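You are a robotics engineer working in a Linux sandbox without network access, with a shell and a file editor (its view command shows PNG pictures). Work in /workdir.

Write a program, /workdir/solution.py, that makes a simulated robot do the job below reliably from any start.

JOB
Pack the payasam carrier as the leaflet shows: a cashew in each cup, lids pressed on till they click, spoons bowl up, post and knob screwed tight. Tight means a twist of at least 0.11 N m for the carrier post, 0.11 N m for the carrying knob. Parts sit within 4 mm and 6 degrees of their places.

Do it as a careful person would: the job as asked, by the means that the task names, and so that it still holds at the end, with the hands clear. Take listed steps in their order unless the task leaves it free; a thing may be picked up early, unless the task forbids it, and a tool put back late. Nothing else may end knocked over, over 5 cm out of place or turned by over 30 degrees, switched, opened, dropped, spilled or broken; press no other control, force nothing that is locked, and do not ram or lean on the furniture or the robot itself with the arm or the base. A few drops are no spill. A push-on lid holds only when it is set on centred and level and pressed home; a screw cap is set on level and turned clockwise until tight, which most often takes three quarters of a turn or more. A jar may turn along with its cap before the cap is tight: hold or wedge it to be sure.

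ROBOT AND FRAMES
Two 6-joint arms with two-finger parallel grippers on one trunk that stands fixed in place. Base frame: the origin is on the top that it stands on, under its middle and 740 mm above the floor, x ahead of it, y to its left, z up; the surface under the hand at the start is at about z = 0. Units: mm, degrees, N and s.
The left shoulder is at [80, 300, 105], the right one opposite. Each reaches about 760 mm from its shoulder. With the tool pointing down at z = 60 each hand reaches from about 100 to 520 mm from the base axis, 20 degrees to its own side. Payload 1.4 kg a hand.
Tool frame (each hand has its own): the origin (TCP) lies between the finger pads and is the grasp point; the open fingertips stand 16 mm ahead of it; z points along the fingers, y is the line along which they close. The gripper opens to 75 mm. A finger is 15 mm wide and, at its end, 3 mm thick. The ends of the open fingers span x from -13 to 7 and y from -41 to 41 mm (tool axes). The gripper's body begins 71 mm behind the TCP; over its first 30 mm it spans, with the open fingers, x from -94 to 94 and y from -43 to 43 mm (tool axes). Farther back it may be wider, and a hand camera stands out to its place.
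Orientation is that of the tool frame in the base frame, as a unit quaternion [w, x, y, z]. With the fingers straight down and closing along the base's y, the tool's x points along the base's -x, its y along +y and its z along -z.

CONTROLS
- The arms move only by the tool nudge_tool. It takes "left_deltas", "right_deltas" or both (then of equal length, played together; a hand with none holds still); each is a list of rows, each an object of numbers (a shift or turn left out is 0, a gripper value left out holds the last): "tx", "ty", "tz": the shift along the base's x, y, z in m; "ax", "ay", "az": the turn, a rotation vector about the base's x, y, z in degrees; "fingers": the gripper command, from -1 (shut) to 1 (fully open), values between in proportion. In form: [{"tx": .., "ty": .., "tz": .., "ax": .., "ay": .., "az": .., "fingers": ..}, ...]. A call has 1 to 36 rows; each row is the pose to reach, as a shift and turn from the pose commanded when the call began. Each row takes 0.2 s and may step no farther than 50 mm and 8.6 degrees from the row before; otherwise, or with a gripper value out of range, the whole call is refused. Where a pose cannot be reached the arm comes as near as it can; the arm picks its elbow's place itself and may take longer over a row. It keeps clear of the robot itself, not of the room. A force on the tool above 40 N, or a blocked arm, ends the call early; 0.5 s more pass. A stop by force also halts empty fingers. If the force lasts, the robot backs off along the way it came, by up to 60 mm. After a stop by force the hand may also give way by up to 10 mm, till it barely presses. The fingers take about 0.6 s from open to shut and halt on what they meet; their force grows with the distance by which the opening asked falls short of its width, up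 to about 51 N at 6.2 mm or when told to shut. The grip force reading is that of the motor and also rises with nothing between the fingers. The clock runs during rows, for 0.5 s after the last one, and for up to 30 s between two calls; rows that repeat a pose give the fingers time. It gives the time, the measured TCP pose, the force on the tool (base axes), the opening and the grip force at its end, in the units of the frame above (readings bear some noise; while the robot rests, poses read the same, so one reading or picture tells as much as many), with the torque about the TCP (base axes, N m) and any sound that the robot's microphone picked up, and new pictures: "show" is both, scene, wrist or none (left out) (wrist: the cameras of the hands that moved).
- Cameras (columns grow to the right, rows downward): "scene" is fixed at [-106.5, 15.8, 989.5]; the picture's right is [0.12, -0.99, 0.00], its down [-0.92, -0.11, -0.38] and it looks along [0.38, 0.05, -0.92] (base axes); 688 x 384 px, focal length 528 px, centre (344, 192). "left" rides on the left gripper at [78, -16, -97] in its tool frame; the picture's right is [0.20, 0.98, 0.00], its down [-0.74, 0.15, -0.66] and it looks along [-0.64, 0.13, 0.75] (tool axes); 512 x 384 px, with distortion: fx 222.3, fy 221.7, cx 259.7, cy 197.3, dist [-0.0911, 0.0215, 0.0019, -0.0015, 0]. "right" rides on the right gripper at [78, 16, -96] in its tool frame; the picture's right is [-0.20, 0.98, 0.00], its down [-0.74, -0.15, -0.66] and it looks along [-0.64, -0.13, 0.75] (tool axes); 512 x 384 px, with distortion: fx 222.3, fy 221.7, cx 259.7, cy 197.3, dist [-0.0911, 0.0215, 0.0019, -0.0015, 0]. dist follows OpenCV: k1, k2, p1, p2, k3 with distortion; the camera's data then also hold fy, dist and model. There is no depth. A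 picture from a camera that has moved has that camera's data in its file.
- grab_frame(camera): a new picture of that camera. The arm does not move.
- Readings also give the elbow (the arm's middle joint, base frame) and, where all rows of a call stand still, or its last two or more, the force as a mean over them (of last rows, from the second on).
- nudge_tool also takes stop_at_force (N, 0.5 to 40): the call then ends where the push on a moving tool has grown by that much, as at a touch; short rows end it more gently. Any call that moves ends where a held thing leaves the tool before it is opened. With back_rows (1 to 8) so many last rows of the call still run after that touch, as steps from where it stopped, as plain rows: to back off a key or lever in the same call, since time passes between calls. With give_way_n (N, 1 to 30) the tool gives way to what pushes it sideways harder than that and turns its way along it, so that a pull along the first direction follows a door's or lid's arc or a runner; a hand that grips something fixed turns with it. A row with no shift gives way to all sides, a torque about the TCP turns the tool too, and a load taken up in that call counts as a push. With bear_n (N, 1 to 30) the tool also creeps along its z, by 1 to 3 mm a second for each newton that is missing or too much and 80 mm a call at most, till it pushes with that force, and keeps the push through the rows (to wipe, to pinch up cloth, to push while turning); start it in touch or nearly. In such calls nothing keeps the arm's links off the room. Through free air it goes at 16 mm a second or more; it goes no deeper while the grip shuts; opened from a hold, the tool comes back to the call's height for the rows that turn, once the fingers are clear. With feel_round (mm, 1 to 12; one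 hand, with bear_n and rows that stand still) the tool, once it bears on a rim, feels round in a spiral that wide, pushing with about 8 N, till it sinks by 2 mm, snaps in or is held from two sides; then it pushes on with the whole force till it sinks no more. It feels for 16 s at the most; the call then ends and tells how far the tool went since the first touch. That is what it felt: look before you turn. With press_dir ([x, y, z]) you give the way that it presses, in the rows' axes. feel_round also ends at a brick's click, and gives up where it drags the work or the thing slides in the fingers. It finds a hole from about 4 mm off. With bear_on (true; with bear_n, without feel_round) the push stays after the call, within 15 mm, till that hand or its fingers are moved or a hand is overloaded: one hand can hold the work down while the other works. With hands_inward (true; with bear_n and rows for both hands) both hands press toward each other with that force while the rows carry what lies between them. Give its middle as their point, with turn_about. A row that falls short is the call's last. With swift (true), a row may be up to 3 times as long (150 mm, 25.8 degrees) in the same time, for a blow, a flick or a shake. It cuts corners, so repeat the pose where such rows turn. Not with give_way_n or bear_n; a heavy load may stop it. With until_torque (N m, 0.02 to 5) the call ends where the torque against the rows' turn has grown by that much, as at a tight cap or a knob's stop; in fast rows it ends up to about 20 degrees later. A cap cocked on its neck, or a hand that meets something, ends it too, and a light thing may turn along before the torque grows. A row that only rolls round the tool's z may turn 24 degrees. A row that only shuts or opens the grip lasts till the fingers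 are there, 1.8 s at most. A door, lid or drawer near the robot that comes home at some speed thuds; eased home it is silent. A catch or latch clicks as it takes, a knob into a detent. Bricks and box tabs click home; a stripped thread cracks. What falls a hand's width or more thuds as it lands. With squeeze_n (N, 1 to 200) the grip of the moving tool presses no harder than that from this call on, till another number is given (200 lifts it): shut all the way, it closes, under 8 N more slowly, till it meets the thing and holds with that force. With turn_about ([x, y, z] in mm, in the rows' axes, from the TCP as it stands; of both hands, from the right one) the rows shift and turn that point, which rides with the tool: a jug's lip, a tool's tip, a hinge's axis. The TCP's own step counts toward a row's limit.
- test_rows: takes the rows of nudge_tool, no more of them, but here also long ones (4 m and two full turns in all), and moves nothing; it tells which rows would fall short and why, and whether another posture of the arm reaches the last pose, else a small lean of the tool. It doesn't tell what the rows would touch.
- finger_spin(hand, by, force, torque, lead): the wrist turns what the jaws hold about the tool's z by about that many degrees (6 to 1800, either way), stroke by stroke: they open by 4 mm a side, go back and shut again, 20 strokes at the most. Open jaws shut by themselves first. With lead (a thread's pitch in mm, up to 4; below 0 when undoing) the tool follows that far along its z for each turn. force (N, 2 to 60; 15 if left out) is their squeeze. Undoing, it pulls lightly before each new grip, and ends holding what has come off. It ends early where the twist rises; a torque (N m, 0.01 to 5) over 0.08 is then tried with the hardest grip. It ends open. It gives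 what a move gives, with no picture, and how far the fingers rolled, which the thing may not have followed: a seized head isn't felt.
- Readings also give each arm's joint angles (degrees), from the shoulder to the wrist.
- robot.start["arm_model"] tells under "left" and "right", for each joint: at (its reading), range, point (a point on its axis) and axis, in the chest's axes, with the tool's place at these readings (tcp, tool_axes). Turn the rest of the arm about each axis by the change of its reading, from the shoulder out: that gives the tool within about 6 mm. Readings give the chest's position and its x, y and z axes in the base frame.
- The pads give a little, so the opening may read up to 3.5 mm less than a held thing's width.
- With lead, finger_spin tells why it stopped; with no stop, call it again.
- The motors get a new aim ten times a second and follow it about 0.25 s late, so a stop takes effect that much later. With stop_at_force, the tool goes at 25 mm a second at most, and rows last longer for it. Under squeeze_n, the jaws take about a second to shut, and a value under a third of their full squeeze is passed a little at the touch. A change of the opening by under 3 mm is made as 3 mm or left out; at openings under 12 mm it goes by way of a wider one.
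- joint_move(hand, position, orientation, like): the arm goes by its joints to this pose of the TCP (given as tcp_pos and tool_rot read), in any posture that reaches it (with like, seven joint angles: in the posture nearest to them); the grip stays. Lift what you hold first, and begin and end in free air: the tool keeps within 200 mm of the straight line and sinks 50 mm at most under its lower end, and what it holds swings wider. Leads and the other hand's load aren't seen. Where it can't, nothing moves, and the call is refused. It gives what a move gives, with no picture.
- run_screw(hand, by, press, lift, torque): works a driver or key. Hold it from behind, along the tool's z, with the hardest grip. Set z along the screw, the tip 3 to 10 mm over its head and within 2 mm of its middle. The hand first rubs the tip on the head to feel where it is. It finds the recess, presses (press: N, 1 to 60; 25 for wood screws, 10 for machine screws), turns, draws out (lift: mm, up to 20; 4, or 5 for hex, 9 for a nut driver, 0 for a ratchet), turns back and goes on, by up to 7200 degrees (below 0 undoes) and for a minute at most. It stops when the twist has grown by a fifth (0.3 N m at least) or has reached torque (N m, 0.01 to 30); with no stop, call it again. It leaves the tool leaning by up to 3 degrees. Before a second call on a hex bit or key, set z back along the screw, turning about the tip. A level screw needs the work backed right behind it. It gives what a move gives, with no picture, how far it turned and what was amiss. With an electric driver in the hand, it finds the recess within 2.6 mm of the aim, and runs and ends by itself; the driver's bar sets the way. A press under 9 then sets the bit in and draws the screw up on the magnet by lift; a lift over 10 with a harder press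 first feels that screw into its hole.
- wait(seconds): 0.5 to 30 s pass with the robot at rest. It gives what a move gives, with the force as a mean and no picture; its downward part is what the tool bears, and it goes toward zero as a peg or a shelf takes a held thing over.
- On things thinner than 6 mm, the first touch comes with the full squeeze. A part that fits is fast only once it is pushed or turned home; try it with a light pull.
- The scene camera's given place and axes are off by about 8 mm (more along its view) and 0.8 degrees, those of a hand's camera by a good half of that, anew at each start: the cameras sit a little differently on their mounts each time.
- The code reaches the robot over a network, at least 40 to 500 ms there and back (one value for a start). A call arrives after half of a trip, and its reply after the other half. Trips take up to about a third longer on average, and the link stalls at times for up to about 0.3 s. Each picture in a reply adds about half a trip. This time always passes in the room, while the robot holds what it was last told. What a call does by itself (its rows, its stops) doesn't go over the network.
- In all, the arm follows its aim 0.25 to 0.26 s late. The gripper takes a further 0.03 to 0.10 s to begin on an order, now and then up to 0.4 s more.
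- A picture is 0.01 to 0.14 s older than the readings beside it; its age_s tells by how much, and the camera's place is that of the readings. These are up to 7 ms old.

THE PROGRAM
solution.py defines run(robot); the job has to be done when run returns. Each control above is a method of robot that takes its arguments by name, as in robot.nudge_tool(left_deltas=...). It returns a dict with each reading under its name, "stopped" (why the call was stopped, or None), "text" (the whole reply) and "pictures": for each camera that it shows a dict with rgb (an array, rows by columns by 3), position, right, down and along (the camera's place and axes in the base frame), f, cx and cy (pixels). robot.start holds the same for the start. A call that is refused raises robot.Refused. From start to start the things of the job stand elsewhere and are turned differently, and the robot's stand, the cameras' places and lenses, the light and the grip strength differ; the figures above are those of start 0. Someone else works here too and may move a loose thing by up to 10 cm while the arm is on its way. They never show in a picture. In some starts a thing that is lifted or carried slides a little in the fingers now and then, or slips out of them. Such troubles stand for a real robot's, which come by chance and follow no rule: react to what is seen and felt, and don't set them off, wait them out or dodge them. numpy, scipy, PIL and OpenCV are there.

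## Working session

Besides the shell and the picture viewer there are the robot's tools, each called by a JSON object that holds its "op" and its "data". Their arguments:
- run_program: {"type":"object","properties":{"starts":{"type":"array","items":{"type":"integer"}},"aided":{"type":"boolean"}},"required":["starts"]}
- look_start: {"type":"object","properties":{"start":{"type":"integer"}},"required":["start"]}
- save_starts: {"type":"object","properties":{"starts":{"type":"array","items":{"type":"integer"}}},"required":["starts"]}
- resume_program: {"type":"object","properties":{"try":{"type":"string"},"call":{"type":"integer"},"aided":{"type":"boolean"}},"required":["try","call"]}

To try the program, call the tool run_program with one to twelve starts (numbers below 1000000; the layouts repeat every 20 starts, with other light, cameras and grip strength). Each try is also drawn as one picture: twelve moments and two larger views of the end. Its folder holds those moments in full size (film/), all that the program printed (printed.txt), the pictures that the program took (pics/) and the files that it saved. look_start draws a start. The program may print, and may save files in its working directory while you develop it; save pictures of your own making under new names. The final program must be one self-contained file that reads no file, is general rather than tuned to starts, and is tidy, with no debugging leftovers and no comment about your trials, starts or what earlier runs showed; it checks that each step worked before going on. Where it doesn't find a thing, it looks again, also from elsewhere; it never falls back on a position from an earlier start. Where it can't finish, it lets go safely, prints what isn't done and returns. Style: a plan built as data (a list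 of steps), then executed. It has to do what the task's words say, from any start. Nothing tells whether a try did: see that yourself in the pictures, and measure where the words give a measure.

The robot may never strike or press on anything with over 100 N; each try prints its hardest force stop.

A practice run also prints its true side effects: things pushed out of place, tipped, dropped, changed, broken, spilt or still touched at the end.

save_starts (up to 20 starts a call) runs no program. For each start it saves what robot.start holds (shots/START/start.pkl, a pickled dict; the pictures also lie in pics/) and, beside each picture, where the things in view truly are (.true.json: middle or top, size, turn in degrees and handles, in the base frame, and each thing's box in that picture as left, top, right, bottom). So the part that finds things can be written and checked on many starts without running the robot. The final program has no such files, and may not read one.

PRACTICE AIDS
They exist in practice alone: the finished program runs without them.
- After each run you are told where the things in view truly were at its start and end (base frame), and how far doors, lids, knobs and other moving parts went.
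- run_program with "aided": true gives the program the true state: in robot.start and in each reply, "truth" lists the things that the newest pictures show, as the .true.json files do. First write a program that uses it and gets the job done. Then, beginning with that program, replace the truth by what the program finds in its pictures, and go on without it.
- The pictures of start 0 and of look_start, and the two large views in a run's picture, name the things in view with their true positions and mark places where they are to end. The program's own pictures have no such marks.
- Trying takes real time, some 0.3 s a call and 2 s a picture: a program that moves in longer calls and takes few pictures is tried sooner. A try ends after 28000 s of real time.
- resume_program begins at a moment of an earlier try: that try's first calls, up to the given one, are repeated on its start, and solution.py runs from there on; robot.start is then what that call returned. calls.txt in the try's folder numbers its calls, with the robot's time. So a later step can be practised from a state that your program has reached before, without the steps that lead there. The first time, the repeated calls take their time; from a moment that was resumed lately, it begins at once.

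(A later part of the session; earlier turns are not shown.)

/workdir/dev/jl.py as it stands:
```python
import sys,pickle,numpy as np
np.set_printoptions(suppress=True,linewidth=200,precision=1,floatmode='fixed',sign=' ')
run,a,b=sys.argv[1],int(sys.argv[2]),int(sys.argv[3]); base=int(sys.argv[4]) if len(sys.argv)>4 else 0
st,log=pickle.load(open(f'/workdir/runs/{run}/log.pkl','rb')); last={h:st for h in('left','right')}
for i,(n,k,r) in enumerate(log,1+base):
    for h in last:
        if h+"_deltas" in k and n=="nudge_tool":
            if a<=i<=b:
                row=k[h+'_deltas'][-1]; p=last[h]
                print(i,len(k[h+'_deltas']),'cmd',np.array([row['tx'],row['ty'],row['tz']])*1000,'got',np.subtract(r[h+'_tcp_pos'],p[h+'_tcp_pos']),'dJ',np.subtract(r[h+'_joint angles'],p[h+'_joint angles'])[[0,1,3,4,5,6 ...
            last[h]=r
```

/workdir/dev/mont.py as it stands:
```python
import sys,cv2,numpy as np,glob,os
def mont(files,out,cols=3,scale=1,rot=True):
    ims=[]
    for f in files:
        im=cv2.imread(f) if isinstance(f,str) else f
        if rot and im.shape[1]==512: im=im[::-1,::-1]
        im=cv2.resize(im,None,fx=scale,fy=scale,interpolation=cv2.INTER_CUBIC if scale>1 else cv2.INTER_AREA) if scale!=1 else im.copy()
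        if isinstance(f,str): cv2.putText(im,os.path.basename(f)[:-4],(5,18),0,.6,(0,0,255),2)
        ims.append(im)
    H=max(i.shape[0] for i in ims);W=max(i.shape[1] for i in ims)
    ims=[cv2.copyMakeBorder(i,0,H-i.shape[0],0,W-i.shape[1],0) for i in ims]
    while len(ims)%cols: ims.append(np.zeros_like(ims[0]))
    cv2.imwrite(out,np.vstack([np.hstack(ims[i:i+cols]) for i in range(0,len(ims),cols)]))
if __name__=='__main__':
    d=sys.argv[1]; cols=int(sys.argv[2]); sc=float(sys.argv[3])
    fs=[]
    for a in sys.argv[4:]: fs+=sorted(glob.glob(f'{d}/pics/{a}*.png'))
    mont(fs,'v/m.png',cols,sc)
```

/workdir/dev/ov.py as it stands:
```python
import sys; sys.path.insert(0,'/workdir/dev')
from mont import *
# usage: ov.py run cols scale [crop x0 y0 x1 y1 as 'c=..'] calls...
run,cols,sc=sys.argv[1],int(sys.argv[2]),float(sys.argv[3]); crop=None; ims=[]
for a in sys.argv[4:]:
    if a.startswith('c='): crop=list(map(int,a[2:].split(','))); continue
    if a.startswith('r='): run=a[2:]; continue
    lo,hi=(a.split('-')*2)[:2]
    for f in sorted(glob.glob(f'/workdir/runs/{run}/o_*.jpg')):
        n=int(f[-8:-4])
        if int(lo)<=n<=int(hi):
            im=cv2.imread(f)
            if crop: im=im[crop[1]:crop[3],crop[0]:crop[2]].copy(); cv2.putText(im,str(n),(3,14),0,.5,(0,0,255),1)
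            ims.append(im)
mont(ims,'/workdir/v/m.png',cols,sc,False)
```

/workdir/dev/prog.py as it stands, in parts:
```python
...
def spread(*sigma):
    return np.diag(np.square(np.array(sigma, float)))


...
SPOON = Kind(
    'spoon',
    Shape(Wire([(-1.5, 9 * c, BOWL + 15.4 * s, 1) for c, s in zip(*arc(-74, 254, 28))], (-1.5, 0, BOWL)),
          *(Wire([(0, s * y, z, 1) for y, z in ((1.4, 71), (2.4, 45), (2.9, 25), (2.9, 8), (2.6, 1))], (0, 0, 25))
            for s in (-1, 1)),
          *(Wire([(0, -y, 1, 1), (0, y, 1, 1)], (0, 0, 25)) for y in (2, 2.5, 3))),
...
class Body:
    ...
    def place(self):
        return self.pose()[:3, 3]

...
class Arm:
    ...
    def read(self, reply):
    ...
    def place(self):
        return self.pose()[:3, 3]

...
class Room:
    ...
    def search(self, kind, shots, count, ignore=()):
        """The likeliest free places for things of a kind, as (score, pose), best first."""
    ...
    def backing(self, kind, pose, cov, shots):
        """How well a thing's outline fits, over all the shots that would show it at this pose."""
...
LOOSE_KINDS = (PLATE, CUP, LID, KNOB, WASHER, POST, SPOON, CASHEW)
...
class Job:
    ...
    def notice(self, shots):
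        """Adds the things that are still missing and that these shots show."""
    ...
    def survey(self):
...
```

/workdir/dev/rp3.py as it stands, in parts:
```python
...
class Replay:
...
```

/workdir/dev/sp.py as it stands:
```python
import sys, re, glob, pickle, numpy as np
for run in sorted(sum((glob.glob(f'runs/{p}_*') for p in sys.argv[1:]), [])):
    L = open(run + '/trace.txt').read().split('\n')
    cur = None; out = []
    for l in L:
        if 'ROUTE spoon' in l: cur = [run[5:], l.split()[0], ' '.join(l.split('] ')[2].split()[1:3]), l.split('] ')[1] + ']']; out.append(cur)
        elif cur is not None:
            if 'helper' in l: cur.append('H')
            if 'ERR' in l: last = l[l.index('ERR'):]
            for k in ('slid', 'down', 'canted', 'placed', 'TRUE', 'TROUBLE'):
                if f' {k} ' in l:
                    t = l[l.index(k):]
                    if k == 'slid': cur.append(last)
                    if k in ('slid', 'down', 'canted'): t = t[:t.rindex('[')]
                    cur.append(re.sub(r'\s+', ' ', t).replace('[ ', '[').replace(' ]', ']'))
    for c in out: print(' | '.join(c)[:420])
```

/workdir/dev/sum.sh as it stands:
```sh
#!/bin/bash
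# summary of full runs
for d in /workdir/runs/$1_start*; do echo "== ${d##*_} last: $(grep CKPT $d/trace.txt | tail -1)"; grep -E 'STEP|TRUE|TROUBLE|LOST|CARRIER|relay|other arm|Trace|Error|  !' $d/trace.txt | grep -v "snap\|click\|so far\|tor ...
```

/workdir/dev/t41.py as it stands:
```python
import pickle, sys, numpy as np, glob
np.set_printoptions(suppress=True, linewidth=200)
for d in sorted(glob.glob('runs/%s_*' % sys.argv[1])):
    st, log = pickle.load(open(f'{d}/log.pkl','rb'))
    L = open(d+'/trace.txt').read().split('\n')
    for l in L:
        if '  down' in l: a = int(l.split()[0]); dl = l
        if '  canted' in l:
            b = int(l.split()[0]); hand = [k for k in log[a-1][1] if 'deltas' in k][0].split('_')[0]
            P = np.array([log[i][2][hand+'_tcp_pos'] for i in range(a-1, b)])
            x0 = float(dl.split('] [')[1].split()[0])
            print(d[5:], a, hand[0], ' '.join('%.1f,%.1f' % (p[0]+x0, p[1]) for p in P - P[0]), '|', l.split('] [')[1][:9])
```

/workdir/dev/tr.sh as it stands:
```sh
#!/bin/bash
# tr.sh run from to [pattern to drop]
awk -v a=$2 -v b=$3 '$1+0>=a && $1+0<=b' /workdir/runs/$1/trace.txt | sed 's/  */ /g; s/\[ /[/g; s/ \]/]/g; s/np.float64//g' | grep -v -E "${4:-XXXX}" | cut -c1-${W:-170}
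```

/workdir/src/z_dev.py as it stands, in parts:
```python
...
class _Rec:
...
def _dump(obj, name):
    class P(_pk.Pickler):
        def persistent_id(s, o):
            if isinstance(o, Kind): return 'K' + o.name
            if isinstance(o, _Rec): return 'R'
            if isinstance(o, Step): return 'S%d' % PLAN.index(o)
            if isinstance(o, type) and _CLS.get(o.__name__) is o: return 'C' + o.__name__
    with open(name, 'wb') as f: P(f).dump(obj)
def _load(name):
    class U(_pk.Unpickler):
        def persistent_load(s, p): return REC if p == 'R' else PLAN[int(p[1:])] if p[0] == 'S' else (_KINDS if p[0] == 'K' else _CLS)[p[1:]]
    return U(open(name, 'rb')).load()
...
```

```bash
cd /workdir; dev/sum.sh 040; python3 dev/sp.py 040 | cut -c1-330
```

```text
== start69 last: 1059 CKPT after 19 True
 |0 |1 |2 |3 |4 |5 |6 |7 |8 |9 T227.9/t0/y-1 |10 |11 T79.1/t0/y-32 |12 |13 |14 |15 |16 |17 T2.0/t1/y4 |18 |19 T3.2/t2/y-1
== start72 last: 1161 CKPT after 19 True
 |0 |1 |2 |3 |4 |5 |6 |7 |8 |9 |10 |11 {604 left hand out of reach, approached as far as the} |12 |13 |14 |15 |16 |17 |18 {1100 left hand out of reach, approached as far as the} |19
== start73 last: 1245 CKPT after 19 True
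 |0 |1 |2 <238 LOST cup [407. 206. 4.]> |3 |4 |5 <360 TROUBLE the fingers closed to 0.0 mm on the cashew> <363 LOST cashew [360. 385. 4.]> |6 |7 |8 |9 |10 <533 TROUBLE something is in the right hand's way> <541 TROUBLE the lid is not where it was> <544 LOST lid [248. -144. 5.]> |11 <648 TROUBLE something is in the right hand's way> {650 right hand out of reach, approached as far as th} |12 <716 TR
OUBLE something is in the right hand's way> |13 |14 |15 |16 <1060 LOST spoon [205. -262. 4.]> |17 T4.0/t5/y2 |18 <1151 TROUBLE there is no room for the fingers at the spoon> {1170 left hand out of reach, approached as far as the} |19
== start74 last: 1139 CKPT after 19 True
 |0 {83 left hand out of reach, approached as far as the} |1 |2 <239 TROUBLE the cup is not where it was> <242 LOST cup [354. 217. 4.]> |3 |4 |5 |6 |7 |8 |9 |10 |11 T79.8/t0/y0 |12 |13 |14 |15 {759 left hand out of reach, approached as far as the} |16 <967 TROUBLE the spoon does not sit right> T3.0/t2/y1 |17 T2.4/t3/y0 |18 T4.0/t4/y-1 |19 T3.6/t2/y0
== start75 last: 1097 CKPT after 19 True
 |0 |1 <209 TROUBLE the cup is not where it was> <212 LOST cup [390. 398. 4.]> |2 |3 |4 |5 |6 |7 |8 |9 |10 |11 T80.1/t0/y1 |12 |13 {682 left hand out of reach, approached as far as the} |14 {725 left hand out of reach, approached as far as the} |15 |16 <919 LOST spoon [404. -82. 5.]> T3.2/t2/y0 |17 |18 {1020 left hand out of reach, approached as far as the} |19
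== start76 last: 1442 CKPT after 19 True
 |0 {84 left hand out of reach, approached as far as the} |1 |2 |3 |4 {321 right hand out of reach, approached as far as th} |5 |6 |7 |8 <439 LOST cashew [145. 426. -0.]> <462 TROUBLE something is under the left hand's fingers> {480 left hand out of reach, approached as far as the} {482 left hand out of reach, approached as far as the} <484 TROUBLE something is in the left hand's way> {498 left ha
nd out of reach, approached as far as the} <499 TROUBLE something is in the left hand's way> {508 left hand out of reach, approached as far as the} {510 left hand out of reach, approached as far as the} <512 TROUBLE something is in the left hand's way> {536 left hand out of reach, approached as far as the} <538 TROUBLE something is under the left hand's fingers> {547 left hand out of reach, approa
ched as far as the} {549 left hand out of reach, approached as far as the} <551 TROUBLE something is in the left hand's way> <567 LOST cashew [144. 484. 0.]> {582 stopped in row 1 (left hand): the held thing lef} {583 stopped in row 1 (left hand): the held thing lef} <583 TROUBLE the fingers closed to 0.0 mm on the cashew> <586 LOST cashew [143. 488. -0.]> <605 TROUBLE something is under the left 
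hand's fingers> |9 {663 left hand out of reach, approached as far as the} |10 T79.8/t0/y6 |11 {768 left hand out of reach, approached as far as the} T79.5/t0/y6 |12 {830 left hand out of reach, approached as far as the} <854 TROUBLE the lid has shifted in the fingers> {872 right hand out of reach, approached as far as th} {874 right hand out of reach, approached as far as th} <876 TROUBLE somethin
g is in the right hand's way> {898 left hand out of reach, approached as far as the} |13 {947 left hand out of reach, approached as far as the} |14 |15 |16 |17 {1250 left hand out of reach, approached as far as the} |18 {1290 left hand out of reach, approached as far as the} <1317 TROUBLE the spoon does not sit right> {1334 left hand out of reach, approached as far as the} T3.0/t3/y0 |19 <1404 TRO
UBLE the spoon does not sit right>
040_start69 | 896 | right 10.0 | [ 389. -181.    6.] | H | ERR[-0. -0. -1.] 1/0 | slid [3.5 -0.6 3.6] 1.4  | down [5.8 0.3 0.3] [2.3 -0.1 87.9]  | canted [6.6 0.3 0.3] [2.9 -0.2 87.8]  | placed [-1. -0.2 0.] [3.2 -0.7] 3.2 0.49 | TRUE spoon [2. 0.] 59.0 tilt 0 yaw -2
040_start69 | 938 | right 10.0 | [ 311. -103.    7.] | H | ERR[ 2.  0. -1.] 1/3 | slid [3.8 -1. 3.] 1.3  | down [4.8 -0.7 1.5] [1.5 -0.7 89.]  | canted [7. -0.4 1.3] [3.4 -0.8 88.9]  | placed [-0.1 -0.1 0.] [4.1 -0.4] 3.2 0.41 | TRUE spoon [2. 0.] 59.0 tilt 1 yaw 4
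040_start69 | 977 | right 15.0 | [ 233. -180.    8.] | H | ERR[ 1.  1. -1.] 1/1 | slid [3.9 -0.3 3.5] 1.5  | down [3.4 -0.1 0.6] [0.3 -0.2 88.1]  | canted [6.4 -0.2 0.6] [2.9 -0.8 88.1]  | placed [1.9 -2. 0.1] [2.5 0.2] 1.8 0.44 | TRUE spoon [2. 0.] 59.0 tilt 0 yaw -1
040_start69 | 1020 | right 20.0 | [ 311. -259.    7.] | H | ERR[-1.  1. -0.] 1/0 | slid [4.1 -0.2 4.] 1.4  | down [4.9 0.2 1.2] [1.5 0.1 88.7]  | canted [7.6 0.1 1.5] [3.3 -0.2 89.]  | placed [0.1 -0.3 0.] [5.2 -0.3] 3.8 0.48 | TRUE spoon [3. -1.] 59.0 tilt 2 yaw -1
040_start72 | 995 | right 20.0 | [391.  20.   6.] | H | ERR[ 2. -0. -2.] 1/2 | slid [4.3 -0.4 3.3] 1.6  | down [5.6 0.3 0.2] [1.7 0.1 87.8]  | canted [6.3 0.3 0.] [2.7 -0.4 87.6]  | placed [5.8 -1.6 0.] [3.1 0.1] 1.7 0.47 | TRUE spoon [2. 0.] 59.0 tilt 0 yaw 0
040_start72 | 1039 | right 30.0 | [313.  99.   7.] | H | ERR[ 2. -0. -1.] 2/3 | slid [5.6 -0.5 4.1] 2.0  | down [6.8 0.3 0.7] [2.6 -0.1 88.2]  | canted [6.8 0.3 0.7] [2.6 -0.1 88.2]  | placed [2.2 -0.2 -0.] [2.3 0.2] 0.6 0.32 | TRUE spoon [2. 0.] 59.0 tilt 2 yaw -1
040_start72 | 1081 | right 15.0 | [235.  21.   8.] | H | ERR[2. 0. 0.] 1/2 | slid [5.5 0. 4.1] 2.1  | down [5.5 -0. 1.4] [1.5 -0.1 88.9]  | canted [6.4 0.2 1.2] [3.3 -0.5 88.7]  | placed [2.3 0.1 -0.] [2.6 -0.1] 0.7 0.45 | TRUE spoon [2. 0.] 59.0 tilt 1 yaw 0
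040_start72 | 1123 | right 20.0 | [313. -57.   7.] | H | ERR[-1. -0. -0.] 2/0 | slid [4.5 -0.3 3.5] 1.6  | down [5.7 0.4 0.4] [1.8 0.1 87.9]  | canted [6.7 -0.2 0.5] [2.8 -0.7 88.]  | placed [2.5 -0.5 0.] [2.6 -0.1] 0.7 0.5 | TRUE spoon [2. 0.] 59.0 tilt 0 yaw -2
040_start73 | 1066 | right 20.0 | [389.  19.   6.] | H | ERR[ 0. -1. -2.] 1/1 | slid [5.3 -0.2 3.5] 1.7  | down [5.1 -0. 1.2] [1.3 -0.3 88.7]  | canted [6.8 0. 1.5] [3. -0.8 89.]  | placed [2. -0.4 0.] [1.9 -0.] 0.7 0.39 | TRUE spoon [2. 0.] 59.0 tilt 0 yaw 1
040_start73 | 1104 | right 30.0 | [311.  98.   7.] | H | ERR[ 2. -0. -1.] 1/1 | slid [3.9 -0.3 4.8] 1.5  | down [4.4 -0. 1.2] [0.7 -0.5 88.7]  | canted [11.1 0.7 1.] [6.9 -1.1 88.4]  | placed [0.5 0. -0.] [5. -0.8] 3.5 0.34 | TRUE spoon [4. 0.] 59.0 tilt 5 yaw 2
040_start73 | 1148 | right 15.0 | [232.  21.   8.] | TROUBLE there is no room for the fingers at the spoon
040_start73 | 1153 | right 20.0 | [232.  21.   8.] | H | ERR[1. 0. 0.] 2/2 | slid [4.8 -0.3 3.3] 1.7  | down [5.1 0. 0.9] [1.4 -0.1 88.4]  | canted [6.4 0.2 1.] [2.9 -0.3 88.5]  | placed [2.8 -0.7 -0.] [1.1 0.4] 1.0 0.38 | TRUE spoon [2. 0.] 59.0 tilt 0 yaw 0
040_start73 | 1198 | right 25.0 | [309. -58.   7.] | H | ERR[-0.  0.  0.] 1/0 | slid [4.2 -0.6 3.4] 1.4  | down [5.4 -0.6 1.] [1.7 -0.6 88.5]  | canted [9.1 0. 1.2] [4.5 -1. 88.7]  | placed [1. -0.2 0.] [4.8 -0.5] 3.1 0.34 | TRUE spoon [2. 0.] 59.0 tilt 2 yaw -1
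040_start74 | 909 | right 30.0 | [398.  66.   6.] | H | ERR[ 0.  0. -1.] 1/1 | slid [3.7 0.7 3.6] 1.6  | down [4.4 0.7 -0.7] [1.6 0.2 86.9]  | canted [9.3 0.7 -0.7] [5.7 -0.7 86.8]  | placed [2. -0.3 -0.] [6.1 -0.6] 2.8 0.45 | placed [-2.2 0.7 0.] [6.9 -1.2] 6.3 0.56 | placed [-2. 1.1 -0.] [6.9 -1.] 6.1 0.47 | placed [-1.9 1.1 0
040_start74 | 969 | left 20.0 | [399.  65.   7.] | H | ERR[ 1.  0. -1.] 1/4 | slid [5.6 0.3 4.3] 1.5  | down [5.4 -0. 0.9] [2.2 -0. 88.5]  | canted [8.2 0.1 1.2] [4.3 0.7 88.7]  | placed [3.4 -0.3 0.] [3. 0.3] 0.4 0.24 | TRUE spoon [3. -0.4] 59.0 tilt 2 yaw 1
040_start74 | 1010 | left 35.0 | [319. 142.   7.] | H | ERR[ 0.  0. -1.] 0/0 | slid [5.4 -0.2 4.4] 1.8  | down [6.3 -0.7 -0.4] [2.9 -0.4 87.1]  | canted [7.9 -0.9 -0.3] [4.2 -0.6 87.2]  | placed [-2. 0.7 -0.] [4.2 -0.6] 4.3 0.36 | TRUE spoon [2.4 0.] 59.0 tilt 3 yaw 0
040_start74 | 1047 | right 15.0 | [243.  62.   7.] | H | ERR[ 1.  0. -0.] 1/1 | slid [3.8 -0.4 4.3] 1.2  | down [4.5 0.1 1.] [1.7 -0.2 88.5]  | canted [7.4 0.9 1.] [4.2 -0.4 88.5]  | placed [7.1 -1.6 0.] [5.2 -0.9] 1.1 0.31 | TRUE spoon [4. -0.6] 59.0 tilt 4 yaw -1
040_start74 | 1091 | right 20.0 | [323. -14.   7.] | H | ERR[ 3.  0. -0.] 0/4 | slid [4.1 -1. 3.1] 1.5  | down [7.5 0.3 -0.] [3.8 0.1 87.5]  | canted [7.5 0.3 -0.] [3.8 0.1 87.5]  | placed [1.3 -0.1 0.] [4.4 -0.4] 2.3 0.46 | TRUE spoon [3.6 -0.] 59.0 tilt 2 yaw 0
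040_start75 | 926 | right 30.0 | [391.  68.   6.] | H | ERR[ 1.  0. -2.] 0/1 | slid [4.3 0.1 4.1] 1.6  | down [7.3 1.1 -0.4] [3. 0.2 87.1]  | canted [7.3 1.1 -0.4] [3. 0.2 87.1]  | placed [2.5 0.1 0.] [3.6 -0.6] 1.3 0.35 | TRUE spoon [3. -1.] 59.0 tilt 2 yaw 0
040_start75 | 965 | left 40.0 | [314. 147.   6.] | H | ERR[ 1.  1. -2.] 2/2 | slid [5.3 0.6 3.3] 1.7  | down [7. 0.7 0.4] [3. 0.1 87.9]  | canted [7. 0.7 0.4] [3. 0.1 87.9]  | placed [1.4 -0.8 0.] [1.5 0.4] 1.2 0.51 | TRUE spoon [2. 0.] 59.0 tilt 1 yaw -2
040_start75 | 1005 | right 20.0 | [236.  69.   7.] | H | ERR[1. 1. 1.] 2/1 | slid [5.1 1. 3.4] 1.9  | down [6.3 1.2 2.4] [2.1 0.2 89.9]  | canted [6.7 1.3 2.4] [2.3 0.1 89.9]  | placed [3.4 -2. -0.] [-0.2 1.3] 3.0 0.38 | TRUE spoon [1. 0.] 59.0 tilt 0 yaw 1
040_start75 | 1043 | right 20.0 | [314.  -9.   7.] | H | ERR[ 1.  0. -1.] 1/0 | slid [4.6 0.3 4.1] 1.8  | down [4.6 0.7 0.1] [0.8 -0.1 87.6]  | canted [6.8 0.2 -0.1] [3. -1. 87.5]  | placed [2.6 -0.3 0.] [3.4 -0.6] 1.2 0.26 | TRUE spoon [2. 0.] 59.0 tilt 1 yaw 0
040_start76 | 1195 | right 25.0 | [351.  27.   6.] | H | ERR[ 1.  0. -2.] 0/1 | slid [4. -0.4 3.4] 1.3  | down [5.2 -0.1 -0.2] [1.2 -0.2 87.3]  | canted [6.8 -0.2 -0.3] [2.6 -0.5 87.2]  | placed [3.7 -0.1 0.] [0.8 0.1] 1.3 0.45 | TRUE spoon [2. 0.3] 59.0 tilt 0 yaw 0
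040_start76 | 1235 | right 30.0 | [270. 102.   7.] | H | ERR[ 1.  0. -2.] 1/1 | slid [4.3 0. 3.] 1.7  | down [4.8 0. -0.1] [1.2 0.1 87.4]  | canted [6.8 0. -0.2] [3. -0.2 87.4]  | placed [2.6 0.4 0.] [2.8 -0.3] 0.9 0.4 | TRUE spoon [2.7 0.] 59.0 tilt 0 yaw 1
040_start76 | 1274 | right 15.0 | [196.  21.   8.] | H | ERR[ 1.  0. -2.] 1/1 | slid [4.8 0.3 3.7] 1.3  | down [4.6 0.7 -1.3] [1.2 0.7 86.3]  | canted [6.3 0.9 -1.2] [2.5 0.1 86.3]  | placed [10. -1.5 -0.1] [-10.4 -0.6] 12.8 0.28 | placed [1.3 -1.6 -0.1] [-10.4 -0.5] 7.0 0.31 | placed [1.1 -0.8 -0.1] [-10.6 -0.3] 7.0 0.35 | plac
040_start76 | 1319 | right 15.0 | [196.  21.   8.] | H | ERR[ 0. -0. -1.] 0/1 | slid [5.6 0.3 4.2] 1.6  | down [4.9 0. 0.7] [1. -0. 88.2]  | canted [7.2 0.6 0.5] [3. 0.4 88.]  | placed [1. -0.7 0.1] [5.2 -0.3] 3.5 0.42 | TRUE spoon [3. -0.3] 59.0 tilt 3 yaw 0
040_start76 | 1359 | right 20.0 | [277. -54.   7.] | H | ERR[ 2. -0. -1.] 2/3 | slid [4.9 -0.4 3.5] 1.4  | down [5.8 0. 0.9] [1.3 -0. 88.4]  | canted [7. 0.1 1.] [2.3 -0.2 88.5]  | placed [8.3 -1.7 0.1] [-10.5 0.1] 11.8 0.46 | placed [8.3 -1.7 0.1] [-10.5 0.1] 11.8 0.21 | placed [5.6 1. 0.1] [-11. -0.5] 10.3 0.38 | placed [2.3 1
040_start76 | 1406 | right 10.0 | [277. -54.   7.] | H | ERR[ 0.  1. -1.] 1/0 | slid [4. 0.2 4.9] 1.5  | down [4.4 0.2 0.2] [0.5 0. 87.7]  | canted [7.8 0.7 0.5] [3.8 -0.5 88.]  | placed [2.9 -0.2 0.] [2. 0.1] 0.2 0.53 | TRUE spoon [2.3 -0.] 59.0 tilt 0 yaw 1
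```

```bash
cd /workdir; python3 dev/t41.py 040
```

```text
040_start69 930 r 2.3,0.0 2.6,-0.5 2.7,-0.5 3.0,-0.6 |  2.9 -0.2
040_start69 968 r 1.5,0.0 2.2,-0.7 2.3,-0.5 2.7,-0.5 3.7,-0.5 |  3.4 -0.8
040_start69 1010 r 0.3,0.0 0.8,-0.5 1.7,-0.9 2.1,-0.8 2.7,-0.9 3.1,-0.8 |  2.9 -0.8
040_start69 1050 r 1.5,0.0 1.7,-0.6 1.9,-0.8 2.0,-1.3 3.5,-1.2 |  3.3 -0.2
040_start72 1031 r 1.7,0.0 1.9,-0.3 2.2,-0.5 2.7,-0.5 |  2.7 -0.4
040_start72 1076 r 2.6,0.0 |  2.6 -0.1
040_start72 1115 r 1.5,0.0 2.0,0.0 2.4,-0.2 3.4,-0.4 |  3.3 -0.5
040_start72 1153 r 1.8,0.0 2.1,-0.5 2.4,-0.7 2.9,-0.9 |  2.8 -0.7
040_start73 1097 r 1.3,0.0 1.9,-0.8 3.0,-0.5 |  3.  -0.8
040_start73 1137 r 0.7,0.0 2.5,-1.1 2.9,-1.2 3.0,-1.3 3.4,-1.4 3.9,-1.4 8.7,-1.6 |  6.9 -1.1
040_start73 1190 r 1.4,0.0 2.1,-0.3 2.4,-0.4 3.0,-0.2 |  2.9 -0.3
040_start73 1236 r 1.7,0.0 2.8,-1.3 3.1,-1.4 3.2,-1.4 5.5,-1.3 |  4.5 -1. 
040_start74 951 r 1.6,0.0 2.4,0.3 2.7,0.1 3.1,-0.6 5.8,-1.0 |  5.7 -0.7
040_start74 1002 l 2.2,0.0 3.5,1.8 4.0,2.3 5.3,2.4 |  4.3  0.7
040_start74 1041 l 2.9,0.0 5.0,1.0 |  4.2 -0.6
040_start74 1082 r 1.7,0.0 3.7,-1.2 4.0,-1.4 4.5,-1.5 6.2,-1.2 |  4.2 -0.4
040_start74 1131 r 3.8,0.0 |  3.8  0.1
040_start75 960 r 3.0,0.0 |  3.   0.2
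040_start75 997 l 3.0,0.0 |  3.   0.1
040_start75 1037 r 2.1,0.0 3.0,-0.5 |  2.3  0.1
040_start75 1086 r 0.8,0.0 2.0,-0.9 2.2,-1.1 2.9,-1.7 3.2,-1.8 3.6,-1.8 4.2,-2.0 |  3.  -1. 
040_start76 1227 r 1.2,0.0 2.9,-1.4 3.3,-1.5 3.8,-1.2 |  2.6 -0.5
040_start76 1266 r 1.2,0.0 2.2,-0.3 2.5,-0.5 3.6,-0.7 |  3.  -0.2
040_start76 1303 r 1.2,0.0 3.0,-1.1 3.7,-1.1 |  2.5  0.1
040_start76 1352 r 1.0,0.0 2.9,-0.5 4.2,-0.1 |  3.   0.4
040_start76 1389 r 1.3,0.0 2.8,-0.8 3.1,-0.9 3.3,-1.0 |  2.3 -0.2
040_start76 1434 r 0.5,0.0 0.8,-0.1 1.7,-0.3 3.7,-0.4 |  3.8 -0.5
```

```bash
cd /workdir; W=260 dev/tr.sh 040_start73 520 560 'drop'; echo;  W=260 dev/tr.sh 040_start73 636 662 'drop'; echo; W=260 dev/tr.sh 040_start73 704 725 'drop'
```

```text
524 TRUE lid [0.9 -1.1] 61.0 tilt 0 yaw 39
524 CKPT after 9 True
524 STEP 10 lid pressed on cup 2
524 ROUTE lid [332. -230. 4.] [350. -20. 54.] 0.4 right 15.0 30 100.0 [-0. -0. 0.] direct
527 look r [-0.4 0. 0.8] carrier:0.35/0.3 lid:0.68/1.0 cup:0.29/0.8 stand:0.25/0.6
529 settle 1 [2.3 -0.2 1.5] -> [0.4 -0.1 0.4] [-0.4 0.1 0.1]
530 look r [0.8 -0.4 -0.1] carrier:0.35/0.3 lid:0.69/1.0 stand:0.29/0.6
533 TROUBLE something is in the right hand's way
538 ROUTE lid [248. -144. 5.] [350. -20. 54.] 0.4 left 10.0 -40 0.0 [0. -0. 0.] direct
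541 look l [-0.9 1.1 0.] carrier:0.38/0.3 spoon:0.05/0.6 lid:0.10/1.0 stand:0.12/1.0
541 TROUBLE the lid is not where it was
544 LOST lid [248. -144. 5.]
547 look r [0.2 -0.2 -0.1] carrier:0.36/0.5 spoon:0.07/0.6 stand:0.23/1.0
549 look r [-0.6 0.1 0.2] carrier:0.43/0.5 spoon:0.09/0.9 spoon:0.14/0.8 stand:0.11/1.0
551 look r [-0.6 -0.3 0.4] carrier:0.31/0.5 post:0.21/0.9
551 NOTICED lid [246. -238. 4.] 0.56 0.67
551 ROUTE lid [246. -238. 4.] [350. -20. 54.] 0.3 right 10.0 20 90.0 [0. -0. 0.] direct
553 look r [0.2 0.3 -0.3] spoon:0.10/0.7 carrier:0.42/0.3 lid:0.66/0.9 stand:0.04/1.0 cup:0.10/0.7
554 settle 0 [-1.3 -0.7 -1.3] -> [-1.3 -0.7 -1.3] [0.1 0.4 -0.6]
555 look r [0.2 0. -0.4] spoon:0.15/0.6 carrier:0.40/0.2 lid:0.68/0.9 stand:0.07/1.0
556 settle 0 [-0.9 0.2 0.9] -> [-0.9 0.2 0.9] [0. 0.2 0.]
557 look r [0. 0.1 -0.2] carrier:0.38/0.2 stand:0.05/1.0
557 settle 0 [-0.9 0.3 0.7] -> [-0.9 0.3 0.7] [0. 0.2 0.]

637 TRUE lid [-1.1 -1.9] 61.0 tilt 0 yaw 14
637 CKPT after 10 True
637 STEP 11 lid pressed on cup 3
637 ROUTE lid [332. -230. 4.] [271. 62. 55.] 0.2 right 15.0 30 120.0 [-0. -0. 0.] direct
639 look r [-0.3 0.2 1.] carrier:0.34/0.3 lid:0.68/1.0
644 settle 4 [0.5 -2.5 1.7] -> [-0.4 0.5 -0.1] [-0. -0. 0.1]
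645 look r [-0. 0.2 -0.1] carrier:0.32/0.2 lid:0.68/1.0 stand:0.30/1.0
648 TROUBLE something is in the right hand's way
650 ! right hand out of reach, approached as far as the arm can: row 1 (row 1: the arm can't take that pose from this posture; short by 0.0 mm and 3.0 degrees) []
652 ROUTE lid [332. -145. 4.] [271. 62. 55.] 1.1 right 25.0 40 120.0 [-0. -0. 0.] direct
654 look r [-0. 0.2 1.] carrier:0.37/0.3 spoon:0.17/0.9 lid:0.70/1.0
656 settle 1 [-1.6 -0.7 0.9] -> [-0.5 0.5 0.5] [0.1 -0.5 -0.1]
657 look r [-0.2 -0.3 -0.] carrier:0.37/0.3 lid:0.73/1.0
661 settle 3 [-2.8 -0.8 1.9] -> [0.8 -0.5 0.8] [0.1 -0.3 -0.1]
662 look r [-0. 0.4 0.1] carrier:0.40/0.2
662 settle 0 [0.8 -0.1 0.8] -> [0.8 -0.1 0.8] [0.1 -0.4 -0.1]

706 TRUE lid [-0.9 0.9] 61.0 tilt 0 yaw 8
706 CKPT after 11 True
706 STEP 12 lid pressed on cup 4
706 ROUTE lid [332. -230. 4.] [271. -19. 55.] 0.2 right 15.0 30 130.0 [-0. -0. 0.] direct
709 look r [-0.7 -0.2 0.3] carrier:0.36/0.3 lid:0.68/1.0 stand:0.22/0.5
712 settle 2 [-1.1 -2.4 2.2] -> [-0. 1.2 -1.2] [-0. -0.1 0.3]
713 look r [-0.3 0.4 -0.1] carrier:0.36/0.3 lid:0.69/1.0 stand:0.25/0.7
716 TROUBLE something is in the right hand's way
720 ROUTE lid [332. -230. 4.] [271. -19. 55.] 1.6 right 20.0 -10 130.0 [-0. -0. 0.] direct
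722 look r [-1.2 1.2 0.8] lid:0.56/1.0 stand:0.21/1.0
724 settle 1 [-0.3 -0.3 -1.7] -> [-0.3 -0.4 -1.5] [-0.2 0.2 -0.1]
725 look r [-0.2 -0.5 -0.9] spoon:0.16/0.5 lid:0.59/1.0
```

```bash
cd /workdir; python3 dev/ov.py 040_start73 3 0.8 527 530 541 549 553 645 713 722 725;  python3 dev/jl.py 040_start73 529 535; grep -E "NOTICED" runs/040_start73/trace.txt
```

```text
529 1 cmd [-6.3  1.6 -0.6] got [-1.9  0.2 -1.2] dJ [ 0.1  0.0  0.2  0.1  0.1  0.0] F [ 1.1 -0.7  1.4]
531 2 cmd [ 3.9 -0.0 -9.8] got [ 2.4  0.3 -3.6] dJ [ 0.1  0.1  1.0 -1.8  0.1  0.0] F [-1.0  0.8  7.5]
532 1 cmd [-3.6 -0.1 -8.5] got [ 1.6  0.2 -2.2] dJ [-0.1 -0.7  1.3 -2.1 -0.1  0.0] F [-3.0  0.6 10.9]
533 1 cmd [ 2.0  1.1 -0.3] got [-0.9 -0.3  0.2] dJ [-0.1  0.6 -0.7  1.1  0.0  0.0] F [-11.9  -0.3  10.4]
534 1 cmd [ 0.0  0.0  0.0] got [-1.5 -0.3 -0.7] dJ [-0.2 -0.2  0.3  0.0  0.0 -0.1] F [ 2.2 -0.1  1.5]
535 1 cmd [ 0.0  0.0  0.0] got [ 0.2  0.0  0.0] dJ [ 0.0  0.0 -0.1  0.0  0.0  0.0] F [-9.8 -0.9  9.8]
69 NOTICED plate [ 260. -330.    4.] 0.26 0.51
69 NOTICED cup [291. 218.   4.] 0.35 0.49
69 NOTICED cup [282. 311.   4.] 0.34 0.46
69 NOTICED cup [402. 197.   4.] 0.28 0.46
69 NOTICED cup [411. 314.   4.] 0.25 0.44
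69 NOTICED lid [ 333. -229.    4.] 0.51 0.66
69 NOTICED lid [ 252. -229.    4.] 0.51 0.65
69 NOTICED lid [ 252. -145.    4.] 0.51 0.65
69 NOTICED lid [ 336. -145.    4.] 0.48 0.63
69 NOTICED knob [ 354. -358.    4.] 0.26 0.41
69 NOTICED washer [ 346. -298.    4.] 0.29 0.42
69 NOTICED post [ 408. -350.    4.] 0.25 0.38
69 NOTICED spoon [ 410. -290.    4.] 0.18 0.44
69 NOTICED spoon [ 402. -188.    4.] 0.16 0.39
69 NOTICED spoon [ 400. -138.    4.] 0.14 0.38
69 NOTICED spoon [ 208. -262.    4.] 0.18 0.29
69 NOTICED cashew [246. 376.   4.] 0.31 0.39
69 NOTICED cashew [192. 226.   0.] 0.25 0.33
69 NOTICED cashew [358. 386.   4.] 0.23 0.35
69 NOTICED cashew [366. 258.   4.] 0.23 0.32
245 NOTICED cup [402. 194.   4.] 0.34 0.46
369 NOTICED cashew [344. 376.   4.] 0.3 0.43
551 NOTICED lid [ 246. -238.    4.] 0.56 0.67
1066 NOTICED spoon [ 400. -240.    4.] 0.14 0.48
```

View /workdir/v/m.png

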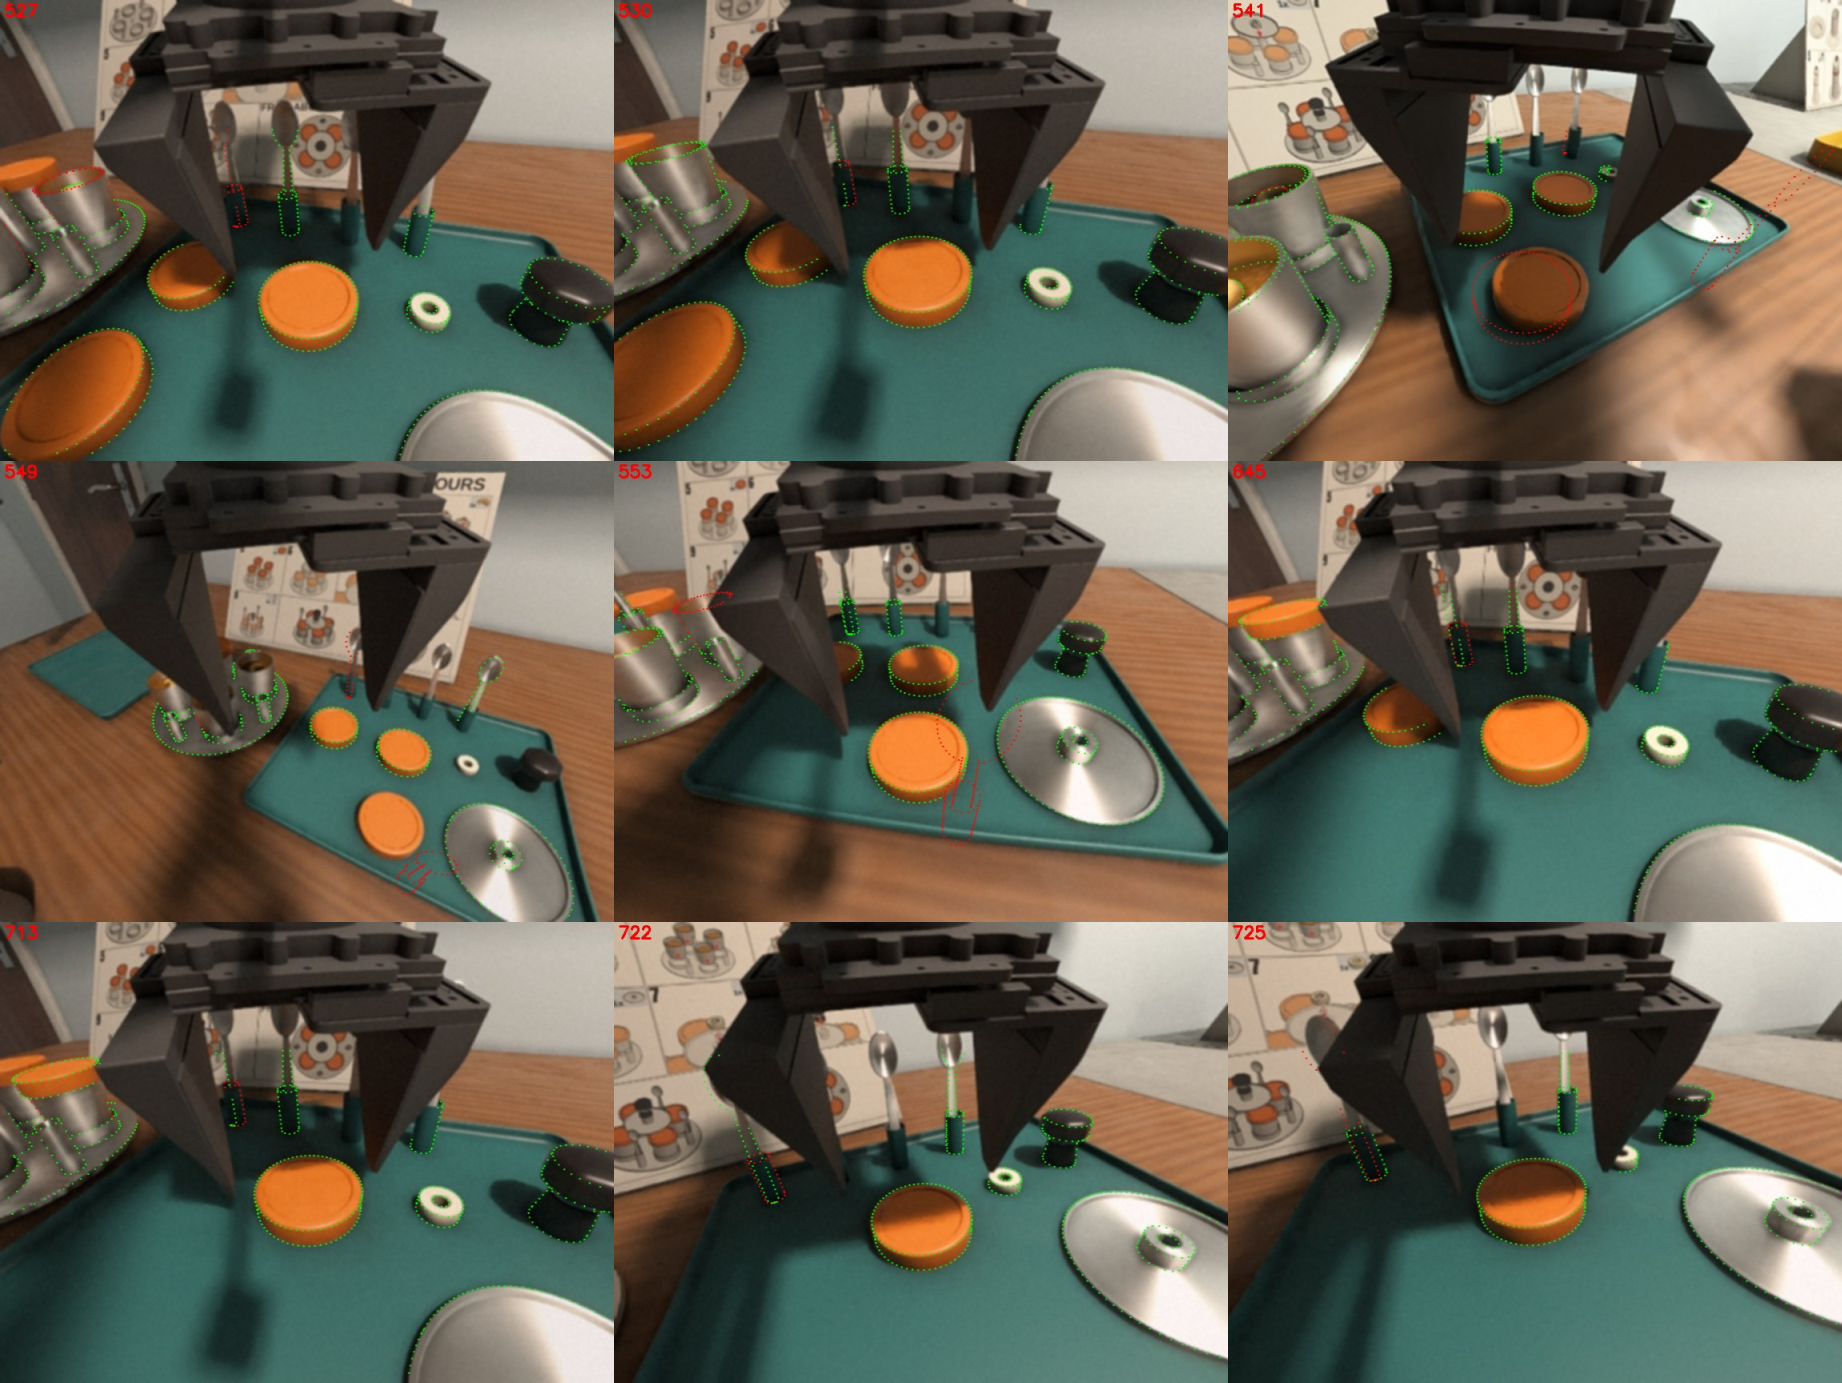

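```bash
cd /workdir; export OMP_NUM_THREADS=1; cat > dev/t42.py <<'E'
"""replay surveys, keep the shots"""
import sys
exec(open('/workdir/dev/rp3.py').read())
for run in sys.argv[1:]:
    RP = Replay(run, 0, 200); REC = _Rec(RP)
    job = Job(REC); keep = []
    def grab(shots): keep.append(shots); raise End
    job.notice = grab
    try: job.survey()
    except End: pass
    if not keep: print(run, 'no'); continue
    for s in keep[0]: s.ridges = {0: s.ridges[0]}
    tr = {}
    for n, kw, r in RP.log[:RP.i]:
        for t in (r.get('truth') or []) if n == 'grab_frame' else []: tr[t['name'], tuple(np.round(np.array(t['centre']) / 5))] = t
    _dump((job, keep[0], list(tr.values())), f'/tmp/rp/sv_{run}.pkl'); print(run, len(keep[0]), len(tr), flush=True)
E
df -h /tmp | tail -1; (python3 dev/t42.py 040_start73 040_start69 040_start72 040_start74 040_start75 040_start76 & python3 dev/t42.py 039_start42 039_start46 039_start47 039_start48 039_start50 039_start51; wait); ls -la /tmp/rp | head -20
```

```text
/dev/vda        252G  6.9G   75G   9% /
040_start73 16 20
039_start42 16 18
040_start69 16 18
039_start46 16 20
040_start72 16 20
039_start47 16 17
040_start74 16 19
039_start48 16 16
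040_start75 16 19
039_start50 16 18
040_start76 16 17
039_start51 16 19
total 2102068
drwxr-xr-x 2 agent agent      4096 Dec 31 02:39 .
drwxrwxrwt 6 root  root       4096 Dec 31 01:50 ..
-rw-r--r-- 1 agent agent 179371852 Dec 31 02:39 sv_039_start42.pkl
-rw-r--r-- 1 agent agent 179371582 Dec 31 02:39 sv_039_start46.pkl
-rw-r--r-- 1 agent agent 179371700 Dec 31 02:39 sv_039_start47.pkl
-rw-r--r-- 1 agent agent 179371542 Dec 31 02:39 sv_039_start48.pkl
-rw-r--r-- 1 agent agent 179371839 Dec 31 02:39 sv_039_start50.pkl
-rw-r--r-- 1 agent agent 179371991 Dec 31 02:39 sv_039_start51.pkl
-rw-r--r-- 1 agent agent 179371255 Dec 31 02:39 sv_040_start69.pkl
-rw-r--r-- 1 agent agent 179372179 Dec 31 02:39 sv_040_start72.pkl
-rw-r--r-- 1 agent agent 179372179 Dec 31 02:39 sv_040_start73.pkl
-rw-r--r-- 1 agent agent 179372010 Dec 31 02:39 sv_040_start74.pkl
-rw-r--r-- 1 agent agent 179371991 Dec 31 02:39 sv_040_start75.pkl
-rw-r--r-- 1 agent agent 179371699 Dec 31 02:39 sv_040_start76.pkl
```

```bash
cd /workdir; export OMP_NUM_THREADS=1; cat > dev/t43.py <<'E'
import sys
exec(open('/workdir/dev/rp3.py').read())
class _R: start=None; Refused=Exception
REC=_Rec(_R())
for run in sys.argv[1:]:
    job, shots, tr = _load(f'/tmp/rp/sv_{run}.pkl'); room = job.room
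    keep = LOOSE_KINDS; LOOSE_KINDS = keep[:-2]; job.notice(shots); LOOSE_KINDS = keep
    car = [t for t in tr if 'carrier base' in t['name']][0]['centre']; off = room.carrier.place()[:2] - car[:2]
    T = np.array([t['centre'][:2] for t in tr if 'spoon' in t['name']]) + off
    cov = spread(4, 3, 0.5, 2, 3, 1); out = []
    for score, pose in room.search(SPOON, shots, 7):
        d = pose[:2, 3] - T[norm(T - pose[:2, 3], axis=1).argmin()]
        out.append(f"{d.round() if norm(d) < 25 else 'X%s' % pose[:2,3].round()} {score:.2f} {room.backing(SPOON, pose, cov, shots):.2f}")
    print(run[4:], ' | '.join(out), flush=True)
E
(python3 dev/t43.py 040_start73 040_start69 040_start72 040_start74 040_start75 040_start76 > /tmp/a.txt & python3 dev/t43.py 039_start42 039_start46 039_start47 039_start48 039_start50 039_start51 > /tmp/b.txt; wait); cat /tmp/a.txt /tmp/b.txt
```

```text
Traceback (most recent call last):
  File "/workdir/dev/t43.py", line 6, in <module>
    job, shots, tr = _load(f'/tmp/rp/sv_{run}.pkl'); room = job.room
                     ~~~~~^^^^^^^^^^^^^^^^^^^^^^^^^
  File "<string>", line 1974, in _load
AttributeError: Can't get attribute 'grab' on <module '__main__' from '/workdir/dev/t43.py'>
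Traceback (most recent call last):
  File "/workdir/dev/t43.py", line 6, in <module>
    job, shots, tr = _load(f'/tmp/rp/sv_{run}.pkl'); room = job.room
                     ~~~~~^^^^^^^^^^^^^^^^^^^^^^^^^
  File "<string>", line 1974, in _load
AttributeError: Can't get attribute 'grab' on <module '__main__' from '/workdir/dev/t43.py'>
```

```bash
cd /workdir; export OMP_NUM_THREADS=1; sed -i 's/^REC=_Rec(_R())/REC=_Rec(_R())\ndef grab(): pass/; s/room = job.room$/room = job.room; del job.notice/' dev/t43.py
(python3 dev/t43.py 040_start73 040_start69 040_start72 040_start74 040_start75 040_start76 > /tmp/a.txt & python3 dev/t43.py 039_start42 039_start46 039_start47 039_start48 039_start50 039_start51 > /tmp/b.txt; wait); cat /tmp/a.txt /tmp/b.txt
```

```text
start73 [-2. -0.] 0.18 0.44 | X[ 208. -262.] 0.18 0.29 | [-10.   2.] 0.16 0.39 | [-12.   2.] 0.14 0.38 | X[ 208. -226.] 0.14 0.17 | [-0. -0.] 0.13 0.39 | [22. -4.] 0.08 0.38
start69 [-10.   3.] 0.21 0.44 | [-2.  1.] 0.19 0.41 | [-1.  1.] 0.19 0.48 | [ 1. -1.] 0.18 0.41 | X[ 208. -408.] 0.17 0.16 | [22. -9.] 0.11 0.42 | X[220. -52.] 0.08 0.19
start72 [-2.  0.] 0.21 0.45 | [-10.   4.] 0.19 0.37 | [0. 0.] 0.18 0.43 | [-2.  0.] 0.17 0.40 | X[ 208. -262.] 0.11 0.27 | X[ 212. -100.] 0.09 0.14 | X[ 212. -208.] 0.09 0.16
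start74 [-0.  1.] 0.19 0.44 | [-0.  3.] 0.18 0.40 | [2. 3.] 0.18 0.39 | X[ 206. -252.] 0.17 0.24 | [-0.  1.] 0.16 0.40 | X[210. 194.] 0.13 0.24 | X[206. 254.] 0.11 0.32
start75 [2. 3.] 0.22 0.35 | [4. 3.] 0.19 0.39 | [4. 3.] 0.18 0.46 | [4. 3.] 0.18 0.40 | X[204. 186.] 0.14 0.20 | X[ 208. -258.] 0.11 0.21 | X[238. 186.] 0.09 0.17
start76 [2. 0.] 0.19 0.41 | [2. 0.] 0.18 0.43 | [1. 0.] 0.16 0.43 | [1. 0.] 0.15 0.41 | X[ 142. -334.] 0.11 0.35 | X[ 386. -212.] 0.10 0.26 | X[ 148. -282.] 0.07 0.46
start42 [ 1. -1.] 0.21 0.43 | [-8.  3.] 0.20 0.36 | [3. 1.] 0.20 0.37 | [-0.  1.] 0.19 0.39 | X[ 202. -252.] 0.17 0.18 | X[210. 406.] 0.12 0.30 | X[216. 196.] 0.12 0.21
start46 X[ 204. -262.] 0.21 0.22 | [-10.   4.] 0.16 0.39 | [-4.  2.] 0.15 0.46 | X[ 208. -228.] 0.15 0.20 | [-4.  2.] 0.14 0.41 | [-4.  2.] 0.13 0.45 | [22. -8.] 0.07 0.28
start47 [-0. -1.] 0.19 0.44 | [-10.   1.] 0.17 0.41 | [-0. -1.] 0.17 0.41 | [2. 1.] 0.15 0.38 | X[ 210. -260.] 0.12 0.29 | X[ 210. -226.] 0.09 0.23 | X[ 212. -100.] 0.08 0.16
start48 [1. 1.] 0.20 0.40 | [1. 1.] 0.19 0.42 | [3. 1.] 0.17 0.39 | [1. 1.] 0.16 0.45 | X[210. -10.] 0.08 0.18 | X[206. 248.] 0.08 0.18 | X[206. 384.] 0.08 0.13
start50 [-0.  1.] 0.19 0.44 | [-10.   3.] 0.18 0.41 | [-0.  1.] 0.16 0.37 | [-2.  1.] 0.15 0.40 | X[ 208. -266.] 0.09 0.26 | X[440. 198.] 0.08 0.11 | X[ 208. -202.] 0.08 0.15
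start51 [1. 3.] 0.22 0.36 | [1. 1.] 0.20 0.47 | [-1.  1.] 0.18 0.36 | [3. 1.] 0.18 0.39 | X[ 208. -240.] 0.15 0.19 | X[ 210. -274.] 0.14 0.25 | X[216. 194.] 0.12 0.20
```

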